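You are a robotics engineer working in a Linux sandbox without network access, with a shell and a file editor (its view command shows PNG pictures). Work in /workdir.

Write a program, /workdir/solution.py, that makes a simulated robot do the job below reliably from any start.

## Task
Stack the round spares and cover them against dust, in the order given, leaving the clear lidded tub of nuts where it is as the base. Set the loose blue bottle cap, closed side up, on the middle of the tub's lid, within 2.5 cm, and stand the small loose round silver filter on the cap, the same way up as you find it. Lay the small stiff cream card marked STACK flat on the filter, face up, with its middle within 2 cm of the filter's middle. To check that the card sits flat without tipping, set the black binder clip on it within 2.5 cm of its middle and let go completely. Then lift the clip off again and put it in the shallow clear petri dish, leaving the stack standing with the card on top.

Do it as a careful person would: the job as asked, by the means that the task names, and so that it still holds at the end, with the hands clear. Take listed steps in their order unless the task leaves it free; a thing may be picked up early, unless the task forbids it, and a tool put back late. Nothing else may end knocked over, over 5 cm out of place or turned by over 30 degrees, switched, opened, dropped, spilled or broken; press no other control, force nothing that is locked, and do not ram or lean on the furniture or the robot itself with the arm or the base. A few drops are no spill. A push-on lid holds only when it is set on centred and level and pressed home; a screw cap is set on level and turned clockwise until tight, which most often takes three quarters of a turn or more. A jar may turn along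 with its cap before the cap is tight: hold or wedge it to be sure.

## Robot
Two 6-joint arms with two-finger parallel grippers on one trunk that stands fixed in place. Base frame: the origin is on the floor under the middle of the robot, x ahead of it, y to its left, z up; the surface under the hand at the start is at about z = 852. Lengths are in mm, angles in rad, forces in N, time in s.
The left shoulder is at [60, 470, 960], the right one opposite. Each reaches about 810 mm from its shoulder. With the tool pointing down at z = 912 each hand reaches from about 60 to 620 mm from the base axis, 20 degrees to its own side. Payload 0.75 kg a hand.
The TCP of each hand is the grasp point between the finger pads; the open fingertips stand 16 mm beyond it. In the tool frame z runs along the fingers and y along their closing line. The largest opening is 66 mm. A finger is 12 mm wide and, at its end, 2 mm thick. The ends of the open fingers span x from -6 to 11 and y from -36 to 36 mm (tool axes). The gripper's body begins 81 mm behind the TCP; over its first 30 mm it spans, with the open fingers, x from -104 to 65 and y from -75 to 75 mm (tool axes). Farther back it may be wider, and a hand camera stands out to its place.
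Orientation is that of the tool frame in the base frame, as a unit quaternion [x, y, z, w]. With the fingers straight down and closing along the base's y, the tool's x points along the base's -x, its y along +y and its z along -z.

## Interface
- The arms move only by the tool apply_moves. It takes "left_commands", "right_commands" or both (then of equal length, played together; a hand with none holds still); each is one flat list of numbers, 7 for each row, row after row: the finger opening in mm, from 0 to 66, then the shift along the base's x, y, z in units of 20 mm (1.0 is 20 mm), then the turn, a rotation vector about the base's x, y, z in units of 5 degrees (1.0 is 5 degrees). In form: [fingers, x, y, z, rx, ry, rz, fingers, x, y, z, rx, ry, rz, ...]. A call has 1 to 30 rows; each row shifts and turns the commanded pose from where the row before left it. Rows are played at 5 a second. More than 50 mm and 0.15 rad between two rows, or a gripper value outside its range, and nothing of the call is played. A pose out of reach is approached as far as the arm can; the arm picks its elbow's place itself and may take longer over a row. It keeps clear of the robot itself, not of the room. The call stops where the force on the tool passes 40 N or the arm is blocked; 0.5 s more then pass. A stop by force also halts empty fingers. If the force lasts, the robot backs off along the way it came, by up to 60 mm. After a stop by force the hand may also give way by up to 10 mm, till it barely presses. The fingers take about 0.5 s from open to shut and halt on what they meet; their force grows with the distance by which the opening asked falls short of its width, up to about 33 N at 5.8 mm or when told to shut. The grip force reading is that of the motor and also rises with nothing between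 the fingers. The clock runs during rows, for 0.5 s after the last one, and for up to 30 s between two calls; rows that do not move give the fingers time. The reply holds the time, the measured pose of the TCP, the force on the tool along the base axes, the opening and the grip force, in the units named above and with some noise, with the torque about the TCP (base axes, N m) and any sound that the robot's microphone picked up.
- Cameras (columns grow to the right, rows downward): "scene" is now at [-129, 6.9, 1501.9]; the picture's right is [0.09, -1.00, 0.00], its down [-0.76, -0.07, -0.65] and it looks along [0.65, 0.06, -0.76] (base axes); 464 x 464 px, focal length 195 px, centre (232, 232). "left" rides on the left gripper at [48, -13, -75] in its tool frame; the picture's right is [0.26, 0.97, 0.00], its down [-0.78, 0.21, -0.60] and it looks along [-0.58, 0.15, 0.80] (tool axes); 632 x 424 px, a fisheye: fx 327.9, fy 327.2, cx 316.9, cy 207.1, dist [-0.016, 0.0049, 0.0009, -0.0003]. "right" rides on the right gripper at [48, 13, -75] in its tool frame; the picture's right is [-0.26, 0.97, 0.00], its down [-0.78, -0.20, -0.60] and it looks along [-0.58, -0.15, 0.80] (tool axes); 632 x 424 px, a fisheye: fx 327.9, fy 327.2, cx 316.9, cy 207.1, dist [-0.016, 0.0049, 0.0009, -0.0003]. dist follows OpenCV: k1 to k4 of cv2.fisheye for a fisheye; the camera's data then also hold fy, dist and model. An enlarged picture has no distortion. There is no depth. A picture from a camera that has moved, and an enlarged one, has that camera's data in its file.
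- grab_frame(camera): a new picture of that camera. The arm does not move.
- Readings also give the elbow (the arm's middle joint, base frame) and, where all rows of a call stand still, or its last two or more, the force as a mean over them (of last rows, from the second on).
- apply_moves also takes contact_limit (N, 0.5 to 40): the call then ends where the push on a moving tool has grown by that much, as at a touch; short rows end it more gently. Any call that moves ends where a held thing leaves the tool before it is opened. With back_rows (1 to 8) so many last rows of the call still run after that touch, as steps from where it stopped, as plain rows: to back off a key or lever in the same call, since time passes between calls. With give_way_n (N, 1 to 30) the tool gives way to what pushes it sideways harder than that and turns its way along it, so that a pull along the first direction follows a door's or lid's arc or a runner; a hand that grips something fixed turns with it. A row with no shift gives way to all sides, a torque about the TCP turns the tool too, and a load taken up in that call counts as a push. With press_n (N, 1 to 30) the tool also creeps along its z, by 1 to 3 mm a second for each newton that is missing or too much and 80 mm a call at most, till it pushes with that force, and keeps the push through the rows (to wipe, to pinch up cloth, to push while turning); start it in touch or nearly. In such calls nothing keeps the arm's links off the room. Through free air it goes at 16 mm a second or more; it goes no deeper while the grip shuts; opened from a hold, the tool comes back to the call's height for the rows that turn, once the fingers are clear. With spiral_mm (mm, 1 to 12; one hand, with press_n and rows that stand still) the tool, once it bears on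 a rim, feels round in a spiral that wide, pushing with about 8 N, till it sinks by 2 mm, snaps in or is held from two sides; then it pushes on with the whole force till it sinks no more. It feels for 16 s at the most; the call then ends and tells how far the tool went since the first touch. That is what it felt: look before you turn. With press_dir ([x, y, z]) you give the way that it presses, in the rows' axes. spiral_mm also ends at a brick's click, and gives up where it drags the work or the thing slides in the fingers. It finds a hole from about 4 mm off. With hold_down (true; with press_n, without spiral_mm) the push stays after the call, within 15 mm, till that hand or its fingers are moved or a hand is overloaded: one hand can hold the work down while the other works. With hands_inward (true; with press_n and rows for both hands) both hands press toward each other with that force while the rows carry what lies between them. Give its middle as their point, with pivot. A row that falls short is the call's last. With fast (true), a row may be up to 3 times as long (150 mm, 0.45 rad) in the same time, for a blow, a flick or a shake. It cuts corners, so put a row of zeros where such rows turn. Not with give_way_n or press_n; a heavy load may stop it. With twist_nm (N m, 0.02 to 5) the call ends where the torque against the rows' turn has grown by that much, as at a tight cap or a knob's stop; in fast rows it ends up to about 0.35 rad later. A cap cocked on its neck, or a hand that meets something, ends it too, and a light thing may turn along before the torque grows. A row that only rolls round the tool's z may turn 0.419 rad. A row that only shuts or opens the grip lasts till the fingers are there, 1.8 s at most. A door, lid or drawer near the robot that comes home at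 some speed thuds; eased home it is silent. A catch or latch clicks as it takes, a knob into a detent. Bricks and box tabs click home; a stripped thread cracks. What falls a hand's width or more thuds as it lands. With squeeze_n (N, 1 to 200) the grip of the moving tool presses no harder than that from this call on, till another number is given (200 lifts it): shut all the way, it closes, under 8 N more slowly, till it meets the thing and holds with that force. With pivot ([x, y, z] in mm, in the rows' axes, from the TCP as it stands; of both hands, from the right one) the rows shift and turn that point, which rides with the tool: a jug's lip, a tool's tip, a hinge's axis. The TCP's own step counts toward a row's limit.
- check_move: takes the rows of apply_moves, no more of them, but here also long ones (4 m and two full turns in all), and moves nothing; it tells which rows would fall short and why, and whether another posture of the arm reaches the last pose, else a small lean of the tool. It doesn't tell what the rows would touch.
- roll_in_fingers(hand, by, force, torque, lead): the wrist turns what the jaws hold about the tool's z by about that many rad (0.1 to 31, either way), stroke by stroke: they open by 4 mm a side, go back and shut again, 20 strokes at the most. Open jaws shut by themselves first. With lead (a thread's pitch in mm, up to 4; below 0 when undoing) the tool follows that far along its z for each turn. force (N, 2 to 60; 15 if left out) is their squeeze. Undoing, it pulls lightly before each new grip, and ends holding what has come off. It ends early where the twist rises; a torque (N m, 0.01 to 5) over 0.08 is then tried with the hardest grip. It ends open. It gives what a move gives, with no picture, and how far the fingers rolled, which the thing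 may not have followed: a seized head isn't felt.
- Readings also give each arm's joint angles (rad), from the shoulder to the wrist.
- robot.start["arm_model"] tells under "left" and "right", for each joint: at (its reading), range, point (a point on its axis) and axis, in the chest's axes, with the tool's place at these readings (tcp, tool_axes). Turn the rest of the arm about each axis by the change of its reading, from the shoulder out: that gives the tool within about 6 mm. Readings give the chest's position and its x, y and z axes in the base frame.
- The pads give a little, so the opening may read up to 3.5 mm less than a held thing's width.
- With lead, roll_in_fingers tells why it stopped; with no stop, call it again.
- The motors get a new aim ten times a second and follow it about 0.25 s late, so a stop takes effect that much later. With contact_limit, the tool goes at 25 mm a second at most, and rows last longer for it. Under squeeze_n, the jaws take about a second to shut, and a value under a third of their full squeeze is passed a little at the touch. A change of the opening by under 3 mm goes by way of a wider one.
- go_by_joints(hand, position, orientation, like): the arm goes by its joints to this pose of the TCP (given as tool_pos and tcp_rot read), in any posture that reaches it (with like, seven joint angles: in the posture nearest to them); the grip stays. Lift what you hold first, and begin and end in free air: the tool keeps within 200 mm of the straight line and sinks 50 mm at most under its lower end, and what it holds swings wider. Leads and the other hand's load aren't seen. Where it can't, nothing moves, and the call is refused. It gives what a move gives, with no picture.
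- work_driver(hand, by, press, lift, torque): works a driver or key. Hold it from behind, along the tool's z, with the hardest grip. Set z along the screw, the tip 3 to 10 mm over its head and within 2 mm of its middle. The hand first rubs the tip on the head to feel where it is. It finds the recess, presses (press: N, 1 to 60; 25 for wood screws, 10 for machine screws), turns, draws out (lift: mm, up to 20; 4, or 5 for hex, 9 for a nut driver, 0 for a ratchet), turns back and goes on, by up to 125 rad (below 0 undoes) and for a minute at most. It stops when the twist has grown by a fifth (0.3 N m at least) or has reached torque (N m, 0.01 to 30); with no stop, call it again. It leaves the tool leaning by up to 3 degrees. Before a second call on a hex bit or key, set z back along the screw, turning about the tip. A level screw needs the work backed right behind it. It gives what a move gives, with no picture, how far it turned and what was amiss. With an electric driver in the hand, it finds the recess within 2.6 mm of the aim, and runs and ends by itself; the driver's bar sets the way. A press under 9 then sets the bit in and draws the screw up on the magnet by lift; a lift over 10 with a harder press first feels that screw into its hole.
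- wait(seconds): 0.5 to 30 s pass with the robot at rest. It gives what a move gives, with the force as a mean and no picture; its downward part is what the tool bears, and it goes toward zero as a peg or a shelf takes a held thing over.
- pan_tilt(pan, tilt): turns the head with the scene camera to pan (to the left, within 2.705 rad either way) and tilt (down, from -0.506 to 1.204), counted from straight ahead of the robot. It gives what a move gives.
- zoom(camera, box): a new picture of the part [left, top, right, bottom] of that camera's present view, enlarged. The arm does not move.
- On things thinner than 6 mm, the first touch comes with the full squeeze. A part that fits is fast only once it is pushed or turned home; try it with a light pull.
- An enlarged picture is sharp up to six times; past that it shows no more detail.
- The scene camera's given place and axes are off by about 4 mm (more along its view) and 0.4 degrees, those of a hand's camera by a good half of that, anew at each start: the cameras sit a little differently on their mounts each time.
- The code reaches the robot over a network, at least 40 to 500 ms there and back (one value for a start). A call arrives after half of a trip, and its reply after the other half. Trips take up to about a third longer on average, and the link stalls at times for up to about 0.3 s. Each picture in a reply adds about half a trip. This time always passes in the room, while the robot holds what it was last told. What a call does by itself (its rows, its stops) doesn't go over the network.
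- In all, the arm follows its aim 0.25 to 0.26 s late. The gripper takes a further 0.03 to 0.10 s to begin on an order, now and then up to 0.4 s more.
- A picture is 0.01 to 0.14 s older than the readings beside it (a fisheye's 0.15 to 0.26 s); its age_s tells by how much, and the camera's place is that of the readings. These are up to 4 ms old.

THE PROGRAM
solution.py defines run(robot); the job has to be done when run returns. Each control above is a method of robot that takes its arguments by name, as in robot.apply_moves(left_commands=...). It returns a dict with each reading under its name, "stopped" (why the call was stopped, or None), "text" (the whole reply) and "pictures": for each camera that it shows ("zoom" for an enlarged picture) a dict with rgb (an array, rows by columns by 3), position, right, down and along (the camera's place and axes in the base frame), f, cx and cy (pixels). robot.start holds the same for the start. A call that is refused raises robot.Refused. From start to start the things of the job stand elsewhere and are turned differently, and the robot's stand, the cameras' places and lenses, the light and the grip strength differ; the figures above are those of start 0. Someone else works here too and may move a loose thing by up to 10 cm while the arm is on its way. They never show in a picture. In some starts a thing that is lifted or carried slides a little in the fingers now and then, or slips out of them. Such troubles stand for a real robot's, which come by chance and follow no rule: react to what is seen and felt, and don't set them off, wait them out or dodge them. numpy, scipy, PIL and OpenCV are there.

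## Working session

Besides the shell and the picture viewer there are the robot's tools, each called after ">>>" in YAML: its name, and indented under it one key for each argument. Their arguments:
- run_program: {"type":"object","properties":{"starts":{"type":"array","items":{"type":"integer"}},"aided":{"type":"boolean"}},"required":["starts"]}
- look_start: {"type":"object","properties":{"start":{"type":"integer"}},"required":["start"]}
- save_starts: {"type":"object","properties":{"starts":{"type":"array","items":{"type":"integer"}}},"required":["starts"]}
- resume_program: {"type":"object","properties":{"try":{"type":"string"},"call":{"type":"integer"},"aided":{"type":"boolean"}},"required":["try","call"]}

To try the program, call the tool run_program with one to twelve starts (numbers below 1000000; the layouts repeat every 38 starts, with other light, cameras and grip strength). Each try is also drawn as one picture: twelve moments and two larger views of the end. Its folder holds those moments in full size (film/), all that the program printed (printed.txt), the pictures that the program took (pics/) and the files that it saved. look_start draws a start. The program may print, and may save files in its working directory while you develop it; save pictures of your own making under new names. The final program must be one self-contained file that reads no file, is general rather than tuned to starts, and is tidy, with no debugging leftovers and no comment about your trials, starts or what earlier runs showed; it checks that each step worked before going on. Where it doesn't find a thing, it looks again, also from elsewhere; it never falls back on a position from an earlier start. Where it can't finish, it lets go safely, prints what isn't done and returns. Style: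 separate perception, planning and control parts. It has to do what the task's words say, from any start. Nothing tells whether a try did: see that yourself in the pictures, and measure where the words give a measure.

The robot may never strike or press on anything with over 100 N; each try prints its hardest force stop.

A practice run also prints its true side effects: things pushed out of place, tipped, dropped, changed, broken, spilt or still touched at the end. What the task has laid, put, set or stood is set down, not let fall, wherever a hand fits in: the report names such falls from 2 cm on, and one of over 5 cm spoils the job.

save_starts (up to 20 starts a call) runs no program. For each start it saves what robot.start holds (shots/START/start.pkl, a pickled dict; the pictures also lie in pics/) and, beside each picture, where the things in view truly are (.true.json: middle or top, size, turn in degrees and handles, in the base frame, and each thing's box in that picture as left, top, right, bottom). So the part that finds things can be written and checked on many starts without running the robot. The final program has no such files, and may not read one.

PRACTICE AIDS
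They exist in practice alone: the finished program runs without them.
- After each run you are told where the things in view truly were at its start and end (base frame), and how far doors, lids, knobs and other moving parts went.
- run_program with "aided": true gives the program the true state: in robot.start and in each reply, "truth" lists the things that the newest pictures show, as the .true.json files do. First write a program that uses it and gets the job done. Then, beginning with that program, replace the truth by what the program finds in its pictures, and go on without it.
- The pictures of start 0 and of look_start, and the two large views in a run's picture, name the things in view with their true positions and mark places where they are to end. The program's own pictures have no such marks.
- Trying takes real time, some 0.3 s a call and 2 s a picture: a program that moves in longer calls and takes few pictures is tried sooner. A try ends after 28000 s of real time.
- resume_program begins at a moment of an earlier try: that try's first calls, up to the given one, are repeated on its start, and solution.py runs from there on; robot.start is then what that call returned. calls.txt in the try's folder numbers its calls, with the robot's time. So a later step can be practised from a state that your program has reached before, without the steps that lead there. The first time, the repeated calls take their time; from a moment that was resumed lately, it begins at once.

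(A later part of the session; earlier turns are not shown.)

```bash
cd /workdir/runs && echo == 6; grep -B8 -A8 MISHAP 015_start6/log.txt | sed -E "s/\) \('card'.*//" | cut -c1-150;  echo == 27; grep -B3 -A2 MISHAP 015_start27/log.txt | sed -E "s/\) \('card'.*//" | cut -c1-150; echo == 29; grep -B4 -A6 MISHAP 015_start29/log.txt | cut -c1-170
```

```text
== 6
[78 t159 v15] close filter 0.62 [ 0.14  0.05 -0.1 ] 0.00
[79 t164 v15] eased [ 0.24  1.49 -0.31]
[80 t166 v15] width 35.60
[83 t172 v16] TRUE lifted ('filter', ([392.0, 200.0, 904.0], 97.0, 4, [892.0, 916.0])) ('cap', ([644.0, 91.0, 987.0], -76.0, 0, [974.0, 1000.0]))
[84 t172 v17] held filter 0.65 [-0.35 -0.67  0.3 ] [-0.21 -0.9   0.24] 35.60
[84 t172 v17] place filter 1.62
[86 t180 v18] close cap 0.70 [-1.44  0.15  0.57] 0.00
[87 t180 v19] held filter 0.61 [-0.29 -0.12 -1.24] [ 0.13  0.25 -0.08] 35.60
[90 t188 v19] MISHAP the left arm was stopped: stopped in row 3 (left hand): the force on the tool passed its limit at 40 N (the readings are from aft
[91 t188 v20] TRUE mishap ('filter', ([653.0, 84.0, 1012.0], 134.0, 3, [1000.0, 1024.0])) ('cap', ([644.0, 91.0, 987.0], -76.0, 0, [974.0, 1000.0]))
[93 t195 v21] scene cap 0.76 [-0.53  0.14  0.  ] 0.00
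[93 t195 v21] place filter 1.28
[95 t202 v22] close cap 0.52 [-0.74  0.81  0.9 ] 0.00
[96 t202 v23] held filter 0.63 [-0.12 -0.11  0.34] [ 0.13  0.08 -0.1 ] 35.60
[103 t216 v23] settle 6.17
[104 t216 v24] close cap 0.46 [-0.41 -0.25  0.23] 0.00
[105 t216 v25] held filter 0.58 [-0.18  0.14  0.38] [ 0.06  0.03 -0.06] 35.60
== 27
[86 t164 v17] place filter 1.92
[89 t172 v18] close cap 0.61 [-1.83  0.33  0.49] 0.00
[90 t172 v19] held filter 0.52 [ 0.54 -0.01 -1.4 ] [ 0.02  3.37 -0.02] 35.60
[91 t174 v19] MISHAP the left arm was stopped: stopped in row 4 (left hand): the force on the tool passed its limit at 40 N (the readings are from aft
[92 t174 v20] TRUE mishap ('filter', ([673.0, 83.0, 1032.0], 155.0, 6, [1019.0, 1045.0])) ('cap', ([651.0, 93.0, 987.0], -91.0, 0, [974.0, 1000.0]))
[94 t182 v21] scene cap 0.77 [-0.14 -0.03  0.  ] 0.00
--
[159 t305 v45] place clip 1.68
[161 t313 v46] close card 0.80 [-2.17  0.1   0.88] -0.02
[162 t313 v47] held clip 0.50 [ 0.31 -0.39 -1.22] [ 0.02  0.04 -0.14] 24.90
[166 t320 v47] MISHAP the left arm was stopped: stopped in row 3 (left hand): the force on the tool passed its limit at 40 N (the readings are from af
[167 t320 v48] TRUE mishap ('clip', ([658.0, 89.0, 1034.0], -122.0, 2, [1027.0, 1041.0])
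[168 t322 v48] MISHAP the left arm was stopped: stopped in row 3 (left hand): the force on the tool passed its limit at 40 N (the readings are from af
[169 t322 v49] TRUE mishap ('clip', ([655.0, 91.0, 1059.0], -122.0, 3, [1051.0, 1066.0])
[171 t329 v50] scene card 0.73 [-0.03  0.03  0.  ] 0.02
[171 t329 v50] place clip 1.47
[172 t332 v50] MISHAP the left arm was stopped: stopped in row 11 (left hand): the held thing left the tool; the commanded pose is now the measured on
[173 t332 v51] TRUE mishap ('clip', ([390.0, 316.0, 858.0], -127.0, 0, [852.0, 864.0])
[175 t335 v52] scene card 0.72 [-0.04  0.01  0.  ] -0.06
[175 t335 v52] place clip 1.48
[177 t342 v53] close card 0.82 [-2.22 -0.08  0.53] -0.12
[178 t342 v54] held clip 0.01 [-0.01  0.01 -0.13] [-0.   -0.01 -0.  ] 0.00
[178 t342 v54] MISHAP the clip has slipped out of the fingers
[179 t342 v55] TRUE mishap ('clip', ([390.0, 316.0, 858.0], -127.0, 0, [852.0, 864.0])
[181 t349 v55] search clip scene [(np.float64(0.33), [719.0, -74.0, 852.0]), (np.float64(0.33), [652.0, 124.0, 1023.0]), (np.float64(0.32), [662.0, 10
--
[212 t408 v62] held clip 0.61 [-0.42  0.24  0.12] [-0.1   0.19  0.01] 25.50
[213 t414 v62] eased [ 0.62 -0.72  2.  ]
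[214 t414 v63] TRUE down ('clip', ([391.0, 315.0, 859.0], -128.0, 3, [851.0, 866.0])
[215 t416 v63] MISHAP the clip could not be set on the card as it was held
[216 t416 v64] TRUE mishap ('clip', ([391.0, 315.0, 858.0], -128.0, 0, [852.0, 864.0])
[221 t434 v65] scene clip 0.55 [-0.3   1.09  0.  ] -1.89
--
[244 t482 v74] held clip 0.54 [ 0.42 -0.12  0.29] [-0.18 -0.01  0.15] 25.50
[245 t486 v74] eased [0.51 0.85 1.94]
[246 t486 v75] TRUE down ('clip', ([646.0, 99.0, 1029.0], -128.0, 0, [1023.0, 1036.0])
[248 t490 v75] MISHAP the left arm was stopped: stopped in row 6 (left hand): the force on the tool passed its limit at 40 N (the readings are from af
[249 t490 v76] TRUE mishap ('clip', ([646.0, 99.0, 1029.0], -128.0, 0, [1022.0, 1035.0])
[251 t495 v77] scene clip 0.53 [ 1.7  -0.04  0.  ] -3.12
== 29
[83 t163 v15] width 35.60
[86 t169 v16] TRUE lifted ('filter', ([519.0, 211.0, 904.0], -67.0, 3, [892.0, 917.0])) ('cap', ([575.0, 80.0, 987.0], -82.0, 0, [974.0, 1000.0]))
[87 t169 v17] held filter 0.51 [ 0.54 -0.26  0.41] [ 0.07 -0.99 -0.06] 35.60
[87 t169 v17] place filter 0.71
[88 t173 v17] MISHAP the left arm was stopped: stopped in row 10 (left hand): the held thing left the tool; the commanded pose is now the measured one
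[89 t173 v18] TRUE mishap ('filter', ([523.0, 205.0, 863.0], -36.0, 0, [852.0, 874.0])) ('cap', ([575.0, 80.0, 987.0], -82.0, 0, [974.0, 1000.0]))
[91 t179 v19] scene cap 0.80 [-0.12  0.02  0.  ] 0.00
[91 t179 v19] place filter 0.64
[93 t186 v20] close cap 0.58 [-1.86 -0.02  1.5 ] 0.00
[94 t186 v21] held filter 0.14 [-0.22  0.34 -1.03] [ 0.07 -1.41 -0.06] 0.00
[94 t186 v21] MISHAP the filter has slipped out of the fingers
[95 t186 v22] TRUE mishap ('filter', ([523.0, 205.0, 863.0], -36.0, 0, [852.0, 874.0])) ('cap', ([575.0, 80.0, 987.0], -82.0, 0, [974.0, 1000.0]))
[97 t192 v22] search filter scene [(np.float64(0.77), [521.0, 203.0, 851.0]), (np.float64(0.28), [700.0, -12.0, 851.0]), (np.float64(0.22), [529.0, 209.0, 851.0])]
[98 t192 v23] scene cap 0.80 [ 0.13 -0.03  0.  ] 0.00
[98 t192 v23] plan filter 1.13
[101 t201 v24] close filter 0.67 [-1.44 -1.47  1.04] 0.00
[103 t206 v24] settle 0.51
```

```bash
cd /workdir && ls && wc -l src/* && cat build.py && cat src/00_header* src/10_geometry*
```

```text
build.py
dev
mont.py
pics
runs
shots
solution.py
src
src_012
start0
tabulate.py
view
   32 src/00_header.py
  255 src/10_geometry.py
  201 src/20_calibration.py
  341 src/30_shapes.py
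   79 src/40_eyes.py
  343 src/50_planning.py
  282 src/60_control.py
  169 src/70_scout.py
  111 src/80_handler.py
  159 src/90_job.py
 1972 total
"""build.py [dev]: dev keeps the lines marked '# dev' and appends the spy."""
import glob,sys
parts=[open(f).read().strip('\n') for f in sorted(glob.glob('/workdir/src/*.py'))]
full='\n\n\n'.join(parts)+'\n'
clean=''.join(l for l in full.splitlines(True) if not l.rstrip().endswith('# dev')).replace('miss = arm.settle(','arm.settle(')
open('/workdir/dev/sol.py','w').write(clean)
out=clean if len(sys.argv)<2 else full+'\n\n'+open('/workdir/dev/x_spy.py').read()+''.join('\n\n'+open(f).read() for f in sys.argv[2:])
open('/workdir/solution.py','w').write(out)
compile(out,'solution.py','exec')
"""Stack a cap, a filter and a card on a tub, test the card with a binder clip, put the clip away.

Lengths are in mm, angles in rad, places in the robot's base frame.  The parts of the file:

  geometry    arm kinematics and camera models
  perception  self-calibration on the bench's pattern; finding and measuring the things
  planning    hand poses and paths that are in reach and clear of the things
  control     moving the soft-jointed arms and the fingers
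  job         the steps, each checked before the next
"""
from dataclasses import dataclass, field, replace
from functools import partial
from itertools import product, starmap
from typing import Callable, NamedTuple

import cv2
import numpy as np
from scipy.optimize import least_squares
from scipy.spatial.transform import Rotation
from scipy.stats import qmc

BENCH_Z = 852.0
UP = np.array([0.0, 0.0, 1.0])
SIDES = ("left", "right")


class Trouble(Exception):
    """A step could not be done."""


class Mishap(Trouble):
    """Something went wrong that another attempt may mend."""
# ======================================================================================
# Geometry
# ======================================================================================

UPPER_ARM = np.array([59.55, 0.0, 300.0])
FOREARM = 300.0
WRIST_TO_TCP = 200.0
JOINT_RANGE = np.array([[-3.054, 3.054], [-1.815, 1.221], [0.035, 3.106],
                        [-3.054, 3.054], [-1.832, 2.199], [-3.054, 3.054]])


def about_x(angle):
    c, s = np.cos(angle), np.sin(angle)
    return np.array([[1.0, 0.0, 0.0], [0.0, c, -s], [0.0, s, c]])


def about_y(angle):
    c, s = np.cos(angle), np.sin(angle)
    return np.array([[c, 0.0, s], [0.0, 1.0, 0.0], [-s, 0.0, c]])


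def about_z(angle):
    c, s = np.cos(angle), np.sin(angle)
    return np.array([[c, -s, 0.0], [s, c, 0.0], [0.0, 0.0, 1.0]])


def turn_by(vector):
    return cv2.Rodrigues(np.asarray(vector, float))[0]


def turn_of(matrix):
    return Rotation.from_matrix(matrix).as_rotvec()


def norm(vectors):
    return np.linalg.norm(vectors, axis=-1)


def unit(vectors):
    return vectors / np.maximum(norm(vectors), 1e-9)[..., None]


def wrap(angle, period=2 * np.pi):
    return (angle + period / 2) % period - period / 2


def bearing(vector):
    return np.arctan2(vector[1], vector[0])


@dataclass(frozen=True, eq=False)
class Pose:
    """A frame: its origin and its axes (as columns)."""
    at: np.ndarray
    axes: np.ndarray = field(default_factory=lambda: np.eye(3))

    def __matmul__(self, inner):
        return Pose(self.outward(inner.at), self.axes @ inner.axes)

    def outward(self, points):
        return np.asarray(points) @ self.axes.T + self.at

    def inward(self, points):
        return (np.asarray(points) - self.at) @ self.axes

    def inverse(self):
        return Pose(-self.at @ self.axes, self.axes.T)

    def shifted(self, shift):
        return Pose(self.at + shift, self.axes)

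    def nudged(self, change):
        """Shifted by change[:3] and turned about its origin by change[3:] (outer axes)."""
        return Pose(self.at + change[:3], turn_by(change[3:]) @ self.axes)

    def change_to(self, other):
        return np.r_[other.at - self.at, turn_of(other.axes @ self.axes.T)]

    @property
    def yaw(self):
        return bearing(self.axes[:, 0])

    @property
    def lean(self):
        return np.arccos(np.clip(self.axes[2, 2], -1.0, 1.0))


def level_pose(at, yaw=0.0):
    return Pose(np.array(at, float), about_z(yaw))


def hand_axes(heading, tilt, roll=0.0):
    """Fingers swung from straight down towards `heading` by `tilt`, then rolled."""
    return about_z(heading) @ about_y(np.pi - tilt) @ about_z(roll)


@dataclass(frozen=True, eq=False)
class Kinematics:
    """An arm's geometry; the left arm's roll joints count the other way round (`mirror`)."""
    shoulder: np.ndarray
    mirror: float

    def chain(self, joints):
        """The elbow, the wrist and the pose of the TCP."""
        axes = about_z(self.mirror * joints[0]) @ about_y(joints[1])
        elbow = self.shoulder + axes @ UPPER_ARM
        axes = axes @ about_y(joints[2])
        wrist = elbow + FOREARM * axes[:, 2]
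        axes = axes @ about_z(self.mirror * joints[3]) @ about_y(joints[4]) @ about_z(self.mirror * joints[5])
        return elbow, wrist, Pose(wrist + WRIST_TO_TCP * axes[:, 2], axes)

    def forward(self, joints):
        return self.chain(joints)[2]

    def jacobian(self, joints):
        pose = self.forward(joints)
        return np.array([pose.change_to(self.forward(joints + step)) / 1e-4 for step in 1e-4 * np.eye(6)]).T

    def postures(self, pose, margin=0.1):
        """The elbow-up joint vectors that give this pose, `margin` inside the joints' ranges."""
        upper = norm(UPPER_ARM)
        wrist = pose.at - WRIST_TO_TCP * pose.axes[:, 2] - self.shoulder
        span = norm(wrist)
        if not 100.0 < span < upper + FOREARM:
            return []
        heading, slope = bearing(wrist), np.arctan2(norm(wrist[:2]), wrist[2])
        above = np.arccos((upper ** 2 + span ** 2 - FOREARM ** 2) / (2 * upper * span))
        below = np.arccos((FOREARM ** 2 + span ** 2 - upper ** 2) / (2 * FOREARM * span))
        shoulder = slope - above - np.arctan2(UPPER_ARM[0], UPPER_ARM[2])
        rest = (about_z(heading) @ about_y(slope + below)).T @ pose.axes
        found = []
        for flip in (1.0, -1.0):
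            joints = np.array([self.mirror * heading, shoulder, slope + below - shoulder,
                               self.mirror * np.arctan2(flip * rest[1, 2], flip * rest[0, 2]),
                               flip * np.arccos(np.clip(rest[2, 2], -1.0, 1.0)),
                               self.mirror * np.arctan2(flip * rest[2, 1], -flip * rest[2, 0])])
            if np.all(joints > JOINT_RANGE[:, 0] + margin) and np.all(joints < JOINT_RANGE[:, 1] - margin):
                found.append(joints)
        return found

    def nearest_posture(self, pose, joints):
        found = self.postures(pose, margin=0.03)
        return min(found, key=lambda other: np.abs(other - joints).sum()) if found else None

    def sharpened(self, joints, pose):
        """Coarse joint readings, improved with the finer reading of the tool's pose."""
        weight = np.repeat([1 / 0.1, 1 / 0.0007], 3)
        slope = weight[:, None] * self.jacobian(joints)
        miss = weight * self.forward(joints).change_to(pose)
        return joints + np.linalg.solve(slope.T @ slope + np.eye(6) / 0.0007 ** 2, slope.T @ miss)


NOMINAL = {"left": Kinematics(np.array([60.0, 470.0, 960.0]), -1.0),
           "right": Kinematics(np.array([60.0, -470.0, 960.0]), 1.0)}


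def block_surface(*spans, step=16.0):
    ticks = [np.linspace(low, high, int(np.ceil((high - low) / step)) + 1) for low, high in spans]
    points = np.stack(np.meshgrid(*ticks), -1).reshape(-1, 3)
    return points[(points[..., None] == np.array(spans)).any((1, 2))]


def finger_surface():
    """Points of the finger on the +y side when it is shut."""
    levels, sides = (-76, -55, -40, 16), ((-20, -26, -21, -3), (20, 26, 18, 8), (8, 7, 6, 0), (28, 28, 26, 2))
    points = []
    for z in (16, 10, 2, -8, -18, -29, -40, -48, -55, -66, -76):
        back, front, inner, outer = (np.interp(z, levels, side) for side in sides)
        points += [(x, y, z) for x in (back, (back + front) / 2, front) for y in (inner, outer)]
    return np.array(points)


# The hand, in its own frame
OPEN = 66.0
PINCH = np.array([2.5, 0.0, 12.0])  # where the fingertips meet
TIP = np.array([8.0, 0.0, 16.0])  # the corner of the shut fingertips that is lowest when they slant
FINGER = finger_surface()
PALM = [block_surface((-32, 22), (-76, 76), (-105, -73)), block_surface((-40, 25), (-30, 30), (-200, -105)),
        block_surface((-115, -60), (-26, 26), (-141, -94)), block_surface((41, 65), (-26, 26), (-97, -73))]
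ARM_RADIUS = 45.0


def finger_parts(hand, opening):
    finger = FINGER + [0.0, opening / 2, 0.0]
    return [hand.outward(finger), hand.outward(finger * [1.0, -1.0, 1.0])]


def arm_parts(model, joints, opening):
    """Sets of points whose convex hulls hold the fingers, the hand and the forearm."""
    elbow, wrist, hand = model.chain(joints)
    ball = ARM_RADIUS * np.vstack([np.eye(3), -np.eye(3)])
    return finger_parts(hand, opening) + [hand.outward(part) for part in PALM] + [np.r_[elbow + ball, wrist + ball]]


@dataclass(frozen=True, eq=False)
class View:
    """A picture, the pose of its camera (axes: right, down, along) and its lens."""
    camera: str
    rgb: np.ndarray
    pose: Pose
    focal: np.ndarray
    centre: np.ndarray
    fisheye: np.ndarray = None
    motors: np.ndarray = None
    opening: float = 66.0
    hidden: np.ndarray = None  # the pixels that a hand covers

    @property
    def size(self):
        return np.array(self.rgb.shape[1::-1])

    def project(self, points):
        """Pixel (column, row) of each point; far outside the picture if it lies behind."""
        local = self.pose.inward(points)
        if self.fisheye is None:
            flat = local[..., :2] / np.maximum(local[..., 2:], 1e-3)
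        else:
            radius = np.maximum(norm(local[..., :2]), 1e-9)
            angle = np.minimum(np.arctan2(radius, local[..., 2]), 1.6)
            flat = local[..., :2] * (angle * self._stretch(angle) / radius)[..., None]
        return np.clip(self.centre + self.focal * flat, -2e4, 2e4)

    def rays(self, pixels):
        flat = (np.asarray(pixels, float) - self.centre) / self.focal
        if self.fisheye is not None:
            radius = angle = np.maximum(norm(flat), 1e-9)
            for _ in range(4):
                angle = radius / self._stretch(angle)
            flat = flat * (np.tan(np.minimum(angle, 1.5)) / radius)[..., None]
        return unit(np.concatenate([flat, np.ones_like(flat[..., :1])], -1)) @ self.pose.axes.T

    def on_level(self, pixels, height):
        return meet_level(self.pose.at, self.rays(pixels), height)

    def shows(self, points, border=2.0):
        pixels = self.project(points)
        return np.all((pixels > border) & (pixels < self.size - 1 - border), axis=-1)

    def behind(self, parts, margin):
        """This view, with the pixels marked that these convex parts of the robot hide."""
        hidden = np.zeros(self.rgb.shape[:2], np.uint8)
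        for points in parts:
            points = points[self.pose.inward(points)[:, 2] > 8.0]
            if len(points):
                outline = cv2.convexHull(self.project(points).astype(np.int32))
                cv2.fillConvexPoly(hidden, outline, 1)
                cv2.polylines(hidden, [outline], True, 1, 1 + 2 * round(margin * self.focal[0]))
        return replace(self, hidden=hidden > 0)

    def _stretch(self, angle):
        return 1 + sum(k * angle ** (2 * n + 2) for n, k in enumerate(self.fisheye))


def meet_level(origin, rays, height):
    return origin + rays * ((height - origin[2]) / np.minimum(rays[..., 2:], -1e-3))
```

```bash
cd /workdir && cat src/90_job*
```

```text
# ======================================================================================
# The job
# ======================================================================================


class Step(NamedTuple):
    shape: Shape
    support: Shape
    within: float  # how far from the support's middle the thing may end
    landmark: Shape  # what the hand's camera aims by
    builds_on: int = None  # the earlier step that still has to hold


STEPS = (Step(CAP, TUB, 20.0, TUB),
         Step(FILTER, CAP, 8.0, CAP, 0),
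         Step(CARD, FILTER, 12.0, CAP, 1),
         Step(CLIP, CARD, 20.0, CARD, 2),
         Step(CLIP, DISH, 25.0, DISH, 2),
         Step(CARD, FILTER, 15.0, CAP, 1))  # a last look at the stack
CARRIER = "left"
ROUNDS, MISHAPS = 45, 12


class Job:
    """Works through the steps in rounds, each of which begins with a look at how things stand."""

    def __init__(self, robot):
        self.link = Link(robot)
        self.room = Room(self.link.calibration)
        self.mover = Mover(self.link, self.room)
        self.scout = Scout(self.link, self.room, self.mover)
        self.handler = Handler(self.room, self.mover, self.scout)
        self.done = 0

    def work(self):
        self.mover.unfold()
        self.scout.survey()
        for shape in (TUB, CAP, FILTER, DISH, CARD, BOX, CLIP):
            self.scout.locate(shape)
        mishaps = 0
        for _ in range(ROUNDS):
            try:
                self._round(STEPS[self.done])
            except Mishap as mishap:
                mishaps += 1
                note('MISHAP', mishap); probe('mishap', STEPS[self.done].shape)  # dev
                if mishaps == MISHAPS:
                    raise
                print(f"{mishap}; trying again")
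            if self.done == len(STEPS):
                return
        raise Trouble("the attempts have run out")

    def give_up(self):
        """Put down what the hands hold, and take them out of the way."""
        for side in SIDES:
            try:
                if self.mover.loads[side]:
                    self.handler.put_back(side)
                self.mover.park(side)
            except Trouble as trouble:
                print(f"The {side} hand could not be cleared: {trouble}")

    def _round(self, step):
        for side in SIDES:
            load = self.mover.loads[side]
            if load and (side, load.shape) != (CARRIER, step.shape):
                self.handler.put_back(side)
            self.mover.park(side)
        if not self.mover.loads[CARRIER] and self._holds(step):
            note('DONE', step.shape.name, step.support.name); probe('done', step.shape)  # dev
            self.done += 1
        elif step.builds_on is not None and not self._holds(STEPS[step.builds_on]):
            self.done = step.builds_on
        else:
            self._bring(step)

    def _holds(self, step):
        self.scout.locate(step.shape)
        return step.support in self.room.places and self.room.rests_on(self.room.places[step.shape], step.support,
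                                                                       step.within)

    def _spot_on(self, support):
        """Where a thing's weight is to rest on this support."""
        if support is CARD:
            return self.room.top_of(FILTER) + CARD.height * UP
        top = self.room.top_of(support)
        if support is TUB:  # a far tub is used a little on its near side
            inward = (self.mover.planners[CARRIER].model.shoulder - top) * [1.0, 1.0, 0.0]
            return top + unit(inward) * np.clip(norm(inward) - 690.0, 0.0, 14.0)
        return top

    def _bring(self, step):
        shape, planner = step.shape, self.mover.planners[CARRIER]
        if step.support in (TUB, DISH):
            self.scout.locate(step.support)
        spot = self._spot_on(step.support)
        if not self.mover.loads[CARRIER]:
            if shape is CARD and self.room.support_of(self.room.places[CARD]) is not FILTER:
                self.scout.locate(BOX)
            plan = planner.transfer(shape, spot)
            note('plan', shape.name, cost_of(plan))  # dev
            make_handy = self._slide_card if shape is CARD else partial(self._relay, shape)
            if cost_of(plan) > DEAR and make_handy(spot, cost_of(plan)):
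                return
            if plan is None:
                raise Trouble(f"no hand can bring the {shape.name} to the {step.support.name}")
            self.handler.take(CARRIER, shape, plan)
        plan = planner.place(shape, self.mover.loads[CARRIER].grip, spot, self.mover.arms[CARRIER].joints)
        note('place', shape.name, cost_of(plan))  # dev
        if plan is None:
            self.handler.put_back(CARRIER)
            raise Mishap(f"the {shape.name} could not be set on the {step.support.name} as it was held")
        self.handler.set_down(CARRIER, plan.pose, step.landmark)

    def _relay(self, shape, spot, cost):
        """Bring a thing to a bare spot, if the way over it costs less than `cost`; tells if it was moved."""
        taker = self.mover.planners[CARRIER]
        plans = {side: planner.relay(shape, taker, spot) for side, planner in self.mover.planners.items()}
        side = min(SIDES, key=lambda side: cost_of(plans[side]))
        note('relay', side, cost_of(plans[side]), plans[side] and plans[side].pose.at)  # dev
        if cost_of(plans[side]) >= cost:
            return False
        self.handler.take(side, shape, self.mover.planners[side].pick(shape, plans[side].grip))
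        self.handler.set_down(side, plans[side].pose)
        return True

    def _slide_card(self, spot, cost):
        """The same for the card: one stroke towards a place where it juts out from the box and can be pinched."""
        card, box = self.room.places[CARD], self.room.places[BOX]
        if self.room.support_of(card) is not BOX:
            return False
        goals = [(cost_of(Planner(self.room.supposing(CARD, goal), CARRIER).transfer(CARD, spot))
                  + 1.0 + norm(goal.at - card.at) / 100.0, goal) for goal in jutting_poses(card, box)]
        note('slide', [(round(c, 1), (g.at - card.at).round()) for c, g in goals])  # dev
        for _, goal in sorted((pair for pair in goals if pair[0] < cost), key=lambda pair: pair[0]):
            start, end = card_stroke(card, box, goal)
            plans = {side: planner.stroke(start, end) for side, planner in self.mover.planners.items()}
            side = min(SIDES, key=lambda side: cost_of(plans[side]))
            if plans[side]:
                self.handler.stroke(side, plans[side].pose, end - start)
                return True
        return False


def run(robot):
    job = Job(robot)
    spy(job)  # dev
    try:
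        job.work()
        print("The stack stands with the card on top, and the clip is in the dish.")
    except Trouble as trouble:
        print(f"Stopped: {trouble}")
        note('TROUBLE', trouble)  # dev
        job.give_up()
        for step in STEPS[job.done:-1] or STEPS[-1:]:
            print(f"Not done: the {step.shape.name} on the {step.support.name}")
    finally:  # dev
        finish(job)  # dev
```

```bash
cd /workdir && cat src/80_handler*
```

```text
# ======================================================================================
# Handling the things
# ======================================================================================

SQUEEZE = 20.0
WIDTH = {CAP: (42.0, 52.0), FILTER: (32.0, 42.0), CARD: (-5.0, 5.0), CLIP: (22.5, 28.0)}  # as read, when held well
HOVER = {CAP: 9.0, FILTER: 9.0, CARD: 12.0, CLIP: 9.0}  # the height of the last look before it is set down
PRECISION = {CAP: 2.5, FILTER: 1.5, CARD: 1.2, CLIP: 1.2}


class Handler:
    """Takes things, sets them down and slides the card, watching how each goes."""

    def __init__(self, room, mover, scout):
        self.room, self.mover, self.scout = room, mover, scout

    def take(self, side, shape, plan):
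        arm, grip = self.mover.arms[side], plan.grip
        pose = self._reach_for(side, shape, plan) @ grip.yielding
        hand = pose.inverse() @ arm.pose
        arm.fingers(0.0, 6 if shape is CARD else 1, squeeze_n=SQUEEZE)
        note('width', arm.width)  # dev
        if not self._holds(side, shape):
            self.scout.doubt(shape)
            arm.fingers(grip.opening)
            raise Mishap(f"the fingers did not close on the {shape.name}")
        centred = hand @ Pose(np.array([0.0, hand.inward(grip.hand.at)[1], 0.0]))
        self.mover.loads[side] = Load(shape, Grip(centred, grip.opening), pose)
        del self.room.places[shape], self.mover.exits[side]
        arm.ease(raised(arm.pose, 8.0), PINCH)
        arm.straight(backed_off(arm.pose, 20.0).shifted(20.0 * UP), 10.0)
        probe('lifted', shape)  # dev
        self._check_load(side)

    def set_down(self, side, pose, landmark=None):
        """Set the load down in this pose, as seen beside a landmark that is close to it."""
        arm, (shape, grip, _) = self.mover.arms[side], self.mover.loads[side]
        offset, balance = np.zeros(3), balance_point(shape)
        self.mover.travel(side, place_poses(shape, pose, grip)[0])
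        if landmark:
            mark = self.room.places[landmark]
            offset = self.scout.confirm(side, landmark, mark).at - mark.at
        grip = self._check_load(side, offset)
        miss = arm.settle(raised(pose.shifted(offset) @ grip.hand, HOVER[shape]), grip.hand.inward(balance),
                          PRECISION[shape])
        note('settle', miss)  # dev
        if landmark:
            offset = (self.scout.remeasure(side, landmark, mark.shifted(offset)) or mark.shifted(offset)).at - mark.at
        grip = self._check_load(side, offset)
        target = raised(pose.shifted(offset) @ grip.hand, -0.7)
        arm.ease(target, grip.hand.inward(balance))
        note('eased', arm.pose.outward(grip.hand.inward(balance)) - target.outward(grip.hand.inward(balance)))  # dev
        probe('down', shape)  # dev
        reached = arm.pose @ grip.hand.inverse()
        self.mover.loads[side], self.mover.exits[side] = None, place_poses(shape, reached, grip)[2]
        self.scout.record(shape, resting(shape, pose.outward(balance), reached.yaw))
        arm.fingers(release_opening(shape, pose, grip))

    def put_back(self, side):
        self.set_down(side, self.mover.loads[side].origin)

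    def stroke(self, side, hand, shift):
        """Press on the card with the shut fingers in this pose, and draw them along."""
        arm = self.mover.arms[side]
        arm.fingers(0.0, squeeze_n=SQUEEZE)
        self.mover.travel(side, raised(hand, 30.0))
        arm.settle(raised(hand, 9.0), TIP, 3.0)
        arm.ease(raised(hand, -5.0), TIP)
        note('pressed', arm.pose.outward(TIP) - hand.outward(TIP), shift)  # dev
        arm.straight(arm.pose.shifted(shift), 5.0)
        note('dragged', arm.pose.outward(TIP) - hand.outward(TIP))  # dev
        arm.ease(raised(arm.pose, 30.0), TIP)

    def _reach_for(self, side, shape, plan):
        """Bring the open fingers round a thing; gives its pose as last seen."""
        arm, grip = self.mover.arms[side], plan.grip
        camera = "scene" if shape is CARD else side
        if arm.opening != grip.opening:
            arm.fingers(grip.opening)
        self.mover.travel(side, pick_poses(shape, plan.pose, grip)[0])
        pose = self.scout.confirm(camera, shape, plan.pose)
        self.mover.exits[side], ready, _ = pick_poses(shape, pose, grip)
        arm.straight(ready, 14.0)
        miss = arm.settle(ready, PINCH)
        note('settle', miss)  # dev
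        if camera == side:
            pose = self.scout.remeasure(camera, shape, pose) or pose
        hand = pick_poses(shape, pose, grip)[2]
        arm.ease(hand, PINCH)
        note('eased', arm.pose.outward(PINCH) - hand.outward(PINCH))  # dev
        if shape is CLIP:  # it is so low that the tips have to touch down beside it
            arm.settle(hand, PINCH, 1.5, tries=2)
            arm.ease(raised(arm.pose, -2.0), PINCH)
            note('dipped', arm.pose.outward(PINCH) - hand.outward(PINCH))  # dev
        return pose

    def _holds(self, side, shape):
        return WIDTH[shape][0] < self.mover.arms[side].width < WIDTH[shape][1]

    def _check_load(self, side, offset=0.0):
        """Make sure that the load is still in the fingers; gives the grip as it is now."""
        load = self.mover.loads[side]
        hand = self.scout.grip_seen(side, offset)
        if self.mover.arms[side].width < WIDTH[load.shape][0] - 8.0 or (load.shape is CARD and hand is None):
            self.mover.loads[side] = None
            raise Mishap(f"the {load.shape.name} has slipped out of the fingers")
        hand = hand or load.grip.hand
        if load.shape is CLIP:  # the tips cannot have got below the surface that it was taken from
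            hand = hand.shifted(max(0.0, -0.5 - hand.outward(TIP)[2]) * UP)
        self.mover.loads[side] = load._replace(grip=load.grip._replace(hand=hand))
        return self.mover.loads[side].grip
```

```bash
cd /workdir && cat src/50_planning*
```

```text
# ======================================================================================
# Planning
# ======================================================================================

STAND_OFF = 55.0  # how far behind its grip the hand stops for a look
RISE = 14.0  # the last part of the way down, which the wrist does alone
AMPLE = 30.0  # clearance beyond which more is worth nothing
DEAR = 6.0  # the cost of a plan beyond which the thing is first brought to a better place
TILTS = np.radians([5.0, 15.0, 25.0, 35.0, 42.0, 47.0, 51.0, 54.0, 57.0])
HEADINGS = np.radians(np.arange(-180.0, 180.0, 7.5))
LIFTS = np.array([[0.0, -lift, lift * fold, 0.0, 0.0, 0.0]
                  for lift in (0.1, 0.2, 0.3, 0.45, 0.6, 0.8) for fold in (0.0, 0.6, 1.0)])
BALANCE = {CLIP: np.array([-4.0, 0.0, 0.0])}  # the point of the underside that the weight rests on


class Room:
    """What is known to be where."""

    def __init__(self, calibration, places=()):
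        self.calibration = calibration
        self.places = dict(places)

    def supposing(self, shape, pose):
        return Room(self.calibration, {**self.places, shape: pose})

    @property
    def bench(self):
        return self.calibration.bench

    def top_of(self, shape):
        """The middle of the surface on which another thing can rest."""
        return self.places[shape].at + (shape.wall or shape.height) * UP

    def rests_on(self, pose, support, within):
        offset = pose.at - self.top_of(support)
        return abs(offset[2]) < 4.5 and norm(offset[:2]) < within

    def support_of(self, pose):
        """The thing on which something in this pose rests; None for the bench."""
        return max((shape for shape in self.places if self.rests_on(pose, shape, shape.radius)),
                   key=lambda shape: self.top_of(shape)[2], default=None)

    def free_spots(self, shape):
        """Bare spots of the bench with room for this thing and the fingers."""
        spots = self.calibration.bare_spots()
        others = [other.distance(pose.inward(spots)) for other, pose in self.places.items() if other is not shape]
        return spots[np.min(others, axis=0) > shape.radius + 25.0]

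    def distance(self, points, without=None):
        """How far each point is from the bench and the things."""
        things = [shape.distance(pose.inward(points)) for shape, pose in self.places.items() if shape is not without]
        return np.min([points[:, 2] - self.bench, *things], axis=0)

    def clearances(self, model, joints, opening, without=None):
        """The room that is left round the fingers, whose tips may touch down, and round the rest of the arm."""
        elbow, wrist, hand = model.chain(joints)
        fingers = self.distance(np.vstack(finger_parts(hand.shifted(4.0 * UP), opening)), without)
        palm = self.distance(hand.outward(np.vstack(PALM)))
        forearm = self.distance(np.linspace(wrist, elbow, 8)) - ARM_RADIUS
        return fingers.min(), min(palm.min(), forearm.min())


class Grip(NamedTuple):
    """A way to hold a thing."""
    hand: Pose  # in the thing's frame
    opening: float  # of the fingers before they shut
    cost: float = 0.0
    yielding: Pose = Pose(np.zeros(3))  # how the thing moves as the fingers shut


class Plan(NamedTuple):
    cost: float
    grip: Grip
    pose: Pose  # of the thing


class Load(NamedTuple):
    """A thing in the fingers."""
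    shape: Shape
    grip: Grip
    origin: Pose  # its pose when the fingers had shut


def pinching(point, axes):
    """The hand's pose with its fingertips on this point."""
    return Pose(np.array(point, float) - axes @ PINCH, axes)


def turning(centre, turn):
    return Pose(centre) @ Pose(np.zeros(3), turn_by(turn)) @ Pose(-centre)


def tilt_cost(tilt):
    return min(12.0 * (tilt - np.radians(42.0)) ** 2, 1.2)


def round_grips(height, opening):
    return [Grip(pinching((0.0, 0.0, height), hand_axes(0.0, tilt)), opening, tilt_cost(tilt)) for tilt in TILTS]


def clip_grips():
    """Across the body near its spine, with the tips right down; a clip that lies askew is turned square."""
    grips = []
    for (heading, x), tilt, swerve in product(((0.0, -4.0), (np.pi, -5.0)), TILTS, (0.0, -0.17, 0.17, -0.35, 0.35)):
        axes = hand_axes(heading, tilt)
        point = np.array([x, 0.0, 0.5 + (axes @ (PINCH - TIP))[2]])
        grips.append(Grip(pinching(point, axes), 40.0, tilt_cost(tilt) + 7.0 * abs(swerve), turning(point, swerve * UP)))
    return grips


def card_grips():
    """Flat on an edge that juts out; the lower finger lifts that edge as the fingers shut."""
    grips = []
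    for inward, lift, aside, swerve in product(spokes(4), (20.0, 28.0, 36.0, 44.0), (0.0, -16.0, 16.0),
                                               np.radians(np.arange(-45.0, 46.0, 7.5))):
        half, sideways = np.abs(inward[:2]) @ CARD.half, np.cross(UP, inward)
        axes = hand_axes(bearing(inward) + swerve, np.pi / 2, np.pi / 2)
        grips.append(Grip(pinching((11.0 - half) * inward + aside * sideways, axes), OPEN,
                          swerve ** 2 + lift / 40.0 + abs(aside) / 20.0, turning(half * inward, sideways * lift / half / 2)))
    return grips


GRIPS = {CAP: round_grips(15.0, OPEN), FILTER: round_grips(10.5, 58.0), CARD: card_grips(), CLIP: clip_grips()}


def raised(hand, rise):
    """The hand with its fingertips so much higher: turned about the wrist, unless it points steeply down."""
    along = hand.axes[:, 2]
    tilt = np.arccos(-along[2])
    if tilt < 0.55:
        return hand.shifted(rise * UP)
    turn = turn_by(unit(np.cross(along, UP)) * (np.arccos(-along[2] - rise / WRIST_TO_TCP) - tilt))
    return Pose(hand.at + WRIST_TO_TCP * (turn @ along - along), turn @ hand.axes)


def backed_off(hand, distance):
    return hand.shifted(-distance * hand.axes[:, 2])


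def pick_poses(shape, pose, grip):
    """The hand at its first look, just before it is there, and there."""
    hand = pose @ grip.yielding @ grip.hand
    if shape is CARD:
        lower_tip = hand.outward([PINCH + [0.0, side * grip.opening / 2, 0.0] for side in (-1.0, 1.0)])[:, 2].min()
        ready = hand.shifted(min(0.0, pose.at[2] - 16.0 - lower_tip) * UP)
        return ready.shifted(-35.0 * unit(hand.axes[:, 2] * [1.0, 1.0, 0.0])), ready, hand
    ready = raised(hand, RISE)
    return backed_off(ready, STAND_OFF), ready, hand


def place_poses(shape, pose, grip):
    """The hand above the place, at it, and drawn back from it."""
    hand = pose @ grip.hand
    return raised(hand, 30.0), hand, backed_off(hand, 45.0) if shape is CARD else raised(hand, 45.0)


def release_opening(shape, pose, grip):
    return 24.0 if shape is CARD and pose.lean < 0.05 else grip.opening


def balance_point(shape):
    return BALANCE.get(shape, np.zeros(3))


def resting(shape, spot, yaw):
    """The pose of a thing that stands with its weight on this spot."""
    return level_pose(spot, yaw) @ Pose(-balance_point(shape))


def extent(shape, pose, direction, start=np.zeros(3)):
    """How far it is in this direction from `start` (in an oblong thing's frame) to the thing's edge."""
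    direction = (direction @ pose.axes)[:2]
    return np.min((shape.half - np.sign(direction) * start[:2]) / np.maximum(np.abs(direction), 1e-6))


def jutting_poses(card, box, overhang=26.0):
    """The card slid straight to each side of the box, till its nearest edge juts out."""
    for direction in spokes(4) @ box.axes.T:
        reach = extent(CARD, card, direction)
        yield card.shifted((extent(BOX, box, direction, box.inward(card.at)) + min(overhang, 0.55 * reach) - reach)
                           * direction)


def card_stroke(card, box, goal):
    """Start and end of a fingertip's stroke that draws the card towards `goal`.

    The card lags behind the finger, so the stroke is as long as it may be if the card were to keep up."""
    direction, middle = unit(goal.at - card.at), box.inward(card.at)
    reach = extent(CARD, card, direction) - 14.0
    behind = min(reach, extent(BOX, box, -direction, middle) - 12.0)
    start = card.at + CARD.height * UP - behind * direction
    return start, start + min(extent(BOX, box, direction, middle) - 12.0, 1.15 * (behind + reach)) * direction


def joint_margin(motors):
    return np.min(np.ptp(JOINT_RANGE, axis=1) / 2 - np.abs(motors - JOINT_RANGE.mean(1)))


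def straight_path(model, joints, target):
    """Joint vectors along the straight line to a pose, or None where the arm cannot follow it."""
    start = model.forward(joints)
    change = start.change_to(target)
    steps = int(np.ceil(max(norm(change[:3]) / 15.0, norm(change[3:]) / 0.06, 1e-9)))
    path = [joints]
    for step in range(1, steps + 1):
        joints = model.nearest_posture(start.nudged(change * step / steps), joints)
        if joints is None or np.abs(joints - path[-1]).max() > 0.5:
            return None
        path.append(joints)
    return path[1:]


def cheapest(plans):
    return min((plan for plan in plans if np.isfinite(plan.cost)), key=lambda plan: plan.cost, default=None)


def cost_of(plan):
    return plan.cost if plan else np.inf


class Planner:
    """Chooses grips and routes for one arm."""

    def __init__(self, room, side):
        self.room, self.side = room, side

    @property
    def model(self):
        return self.room.calibration.kinematics(self.side)

    def posture(self, hand):
        """The joints for this pose, short of their stops, a stretched elbow and a straight wrist; else None."""
        for joints in self.model.postures(hand, -0.1):
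            motors = joints - self.room.calibration.offsets(self.side)
            if motors[2] > 0.38 and motors[4] > 0.15 and joint_margin(motors) > 0.07:
                return joints
        return None

    def pick(self, shape, grip):
        """The best way to take a thing with this grip, or None."""
        pose = self.room.places[shape]
        poses = [pose] if shape.symmetry else [level_pose(pose.at, heading) for heading in HEADINGS]
        return cheapest(Plan(self._pick_cost(shape, pose, grip), grip, pose) for pose in poses)

    def place(self, shape, grip, spot, start=None):
        """The best way to set a thing down with its weight on this spot (from the posture `start`), or None."""
        def cost(pose):
            own = self._place_cost(shape, pose, grip)
            if start is None or own == np.inf:
                return own
            return own + 0.1 * np.abs(self.posture(pose @ grip.hand) - start).sum()

        poses = [resting(shape, spot, heading) for heading in HEADINGS]
        return cheapest(Plan(cost(pose), grip, pose) for pose in poses)

    def transfer(self, shape, spot):
        """The best way to take a thing such that it can be set down on this spot, or None."""
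        return cheapest(pick._replace(cost=pick.cost + cost_of(self.place(shape, pick.grip, spot)))
                        for pick in self._picks(shape)[:20])

    def relay(self, shape, taker, goal):
        """How to bring a thing to a bare spot from which `taker` can carry it to `goal`, or None."""
        picks, plans = self._picks(shape)[:4], []
        square = [grip for grip in GRIPS[shape] if np.allclose(grip.yielding.axes, np.eye(3))]
        onward = [plan for plan in (taker.place(shape, grip, goal) for grip in square) if plan]
        spots = self.room.free_spots(shape)
        spots = spots[np.argsort(norm(spots - self.room.places[shape].at))] if picks and onward else []
        for spot, swerve, flip in product(spots, (-0.5, 0.0, 0.5), (0.0, np.pi)):
            pose = level_pose(spot, bearing(spot - taker.model.shoulder) + swerve + flip)
            plan = cheapest(Plan(pick.cost + self._place_cost(shape, pose, pick.grip), pick.grip, pose) for pick in picks)
            if plan:
                cost = min(taker._pick_cost(shape, pose, other.grip) + other.cost for other in onward)
                if cost < cheapest(onward).cost + 3.5:
                    plans.append(plan._replace(cost=plan.cost + cost))
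            if len(plans) == 12:
                break
        return cheapest(plans)

    def stroke(self, start, end):
        """The best pose of the shut fingers to press on the card at `start` and slide to `end`, or None."""
        def cost(hand):
            return self._cost([raised(hand, rise).shifted(shift) for rise in (30.0, 0.0) for shift in (0.0, end - start)],
                              0.0, CARD)

        hands = [Pose(start - axes @ TIP, axes) for axes in starmap(hand_axes, product(HEADINGS, TILTS[3:7]))]
        return cheapest(Plan(cost(hand), None, hand) for hand in hands)

    def route(self, start, goal, opening, load=None):
        """Joint vectors that lead to `goal` over everything, as low as is safe; None if there is no such way."""
        def clearance(joints):
            rooms = self.room.clearances(self.model, joints, opening)
            if load:
                pose = self.model.forward(joints) @ load.grip.hand.inverse()
                rooms += (self.room.distance(pose.outward(load.shape.edges[:, :3])).min(),)
            return min(rooms)

        def leg(first, last):
            return list(np.linspace(first, last, int(np.abs(last - first).max() / 0.04) + 2)[1:])

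        def is_clear(path):
            for joints in path:
                at = self.model.forward(joints).at
                needed = min([AMPLE] + [min(share * room, room - 3.0) + widening * norm(at - end) for end, room in ends])
                if joints[1] < JOINT_RANGE[1, 0] + 0.1 or clearance(joints) < needed:
                    return False
            return True

        ends = [(self.model.forward(joints).at, min(clearance(joints), AMPLE + 3.0)) for joints in (start, goal)]
        for share, widening in ((1.0, 0.15), (0.8, 0.08), (0.6, 0.04), (0.35, 0.0)):
            ups, downs = ([lift for lift in LIFTS if is_clear(leg(end, end + lift))] for end in (start, goal))
            for up, down in sorted(product(ups, downs), key=lambda pair: norm(pair[0]) + norm(pair[1])):
                if is_clear(leg(start + up, goal + down)):
                    return leg(start, start + up) + leg(start + up, goal + down) + leg(goal + down, goal)
        return None

    def _picks(self, shape):
        return sorted(filter(None, (self.pick(shape, grip) for grip in GRIPS[shape])), key=cost_of)

    def _pick_cost(self, shape, pose, grip):
        return grip.cost + self._cost(pick_poses(shape, pose, grip), grip.opening, shape)

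    def _place_cost(self, shape, pose, grip):
        return self._cost(place_poses(shape, pose, grip), release_opening(shape, pose, grip), shape)

    def _cost(self, hands, opening, shape):
        """How awkward and how tight it is to go through these poses; it rises steeply towards the limits."""
        postures = []
        for hand in hands:
            postures.append(self.posture(hand))
            if postures[-1] is None or np.abs(postures[-1] - postures[0]).max() > 1.2:
                return np.inf
        fingers, arm = np.min([self.room.clearances(self.model, joints, opening, shape) for joints in postures], axis=0)
        if fingers < 1.0 or arm < 5.0:
            return np.inf
        return (max(map(self._awkwardness, postures)) + 3.0 / fingers
                + 4.0 * (1.0 - min(arm, AMPLE) / AMPLE) ** 2 + 0.4 * max(0.0, 10.0 - arm))

    def _awkwardness(self, joints):
        hand, motors = self.model.forward(joints), joints - self.room.calibration.offsets(self.side)
        aside = np.cross(unit((hand.at - self.model.shoulder) * [1.0, 1.0, 0.0]), hand.axes[:, 2])[2]
        shortfalls = np.array([0.85 - motors[2], 0.5 - motors[2], 0.6 - motors[4], 0.25 - motors[4],
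                               np.abs(motors[[3, 5]]).max() - 2.2, 0.15 - joint_margin(motors)])
        return 2.0 * aside ** 2 + np.maximum(shortfalls, 0.0) @ [3.0, 20.0, 3.0, 20.0, 1.0, 20.0]
```

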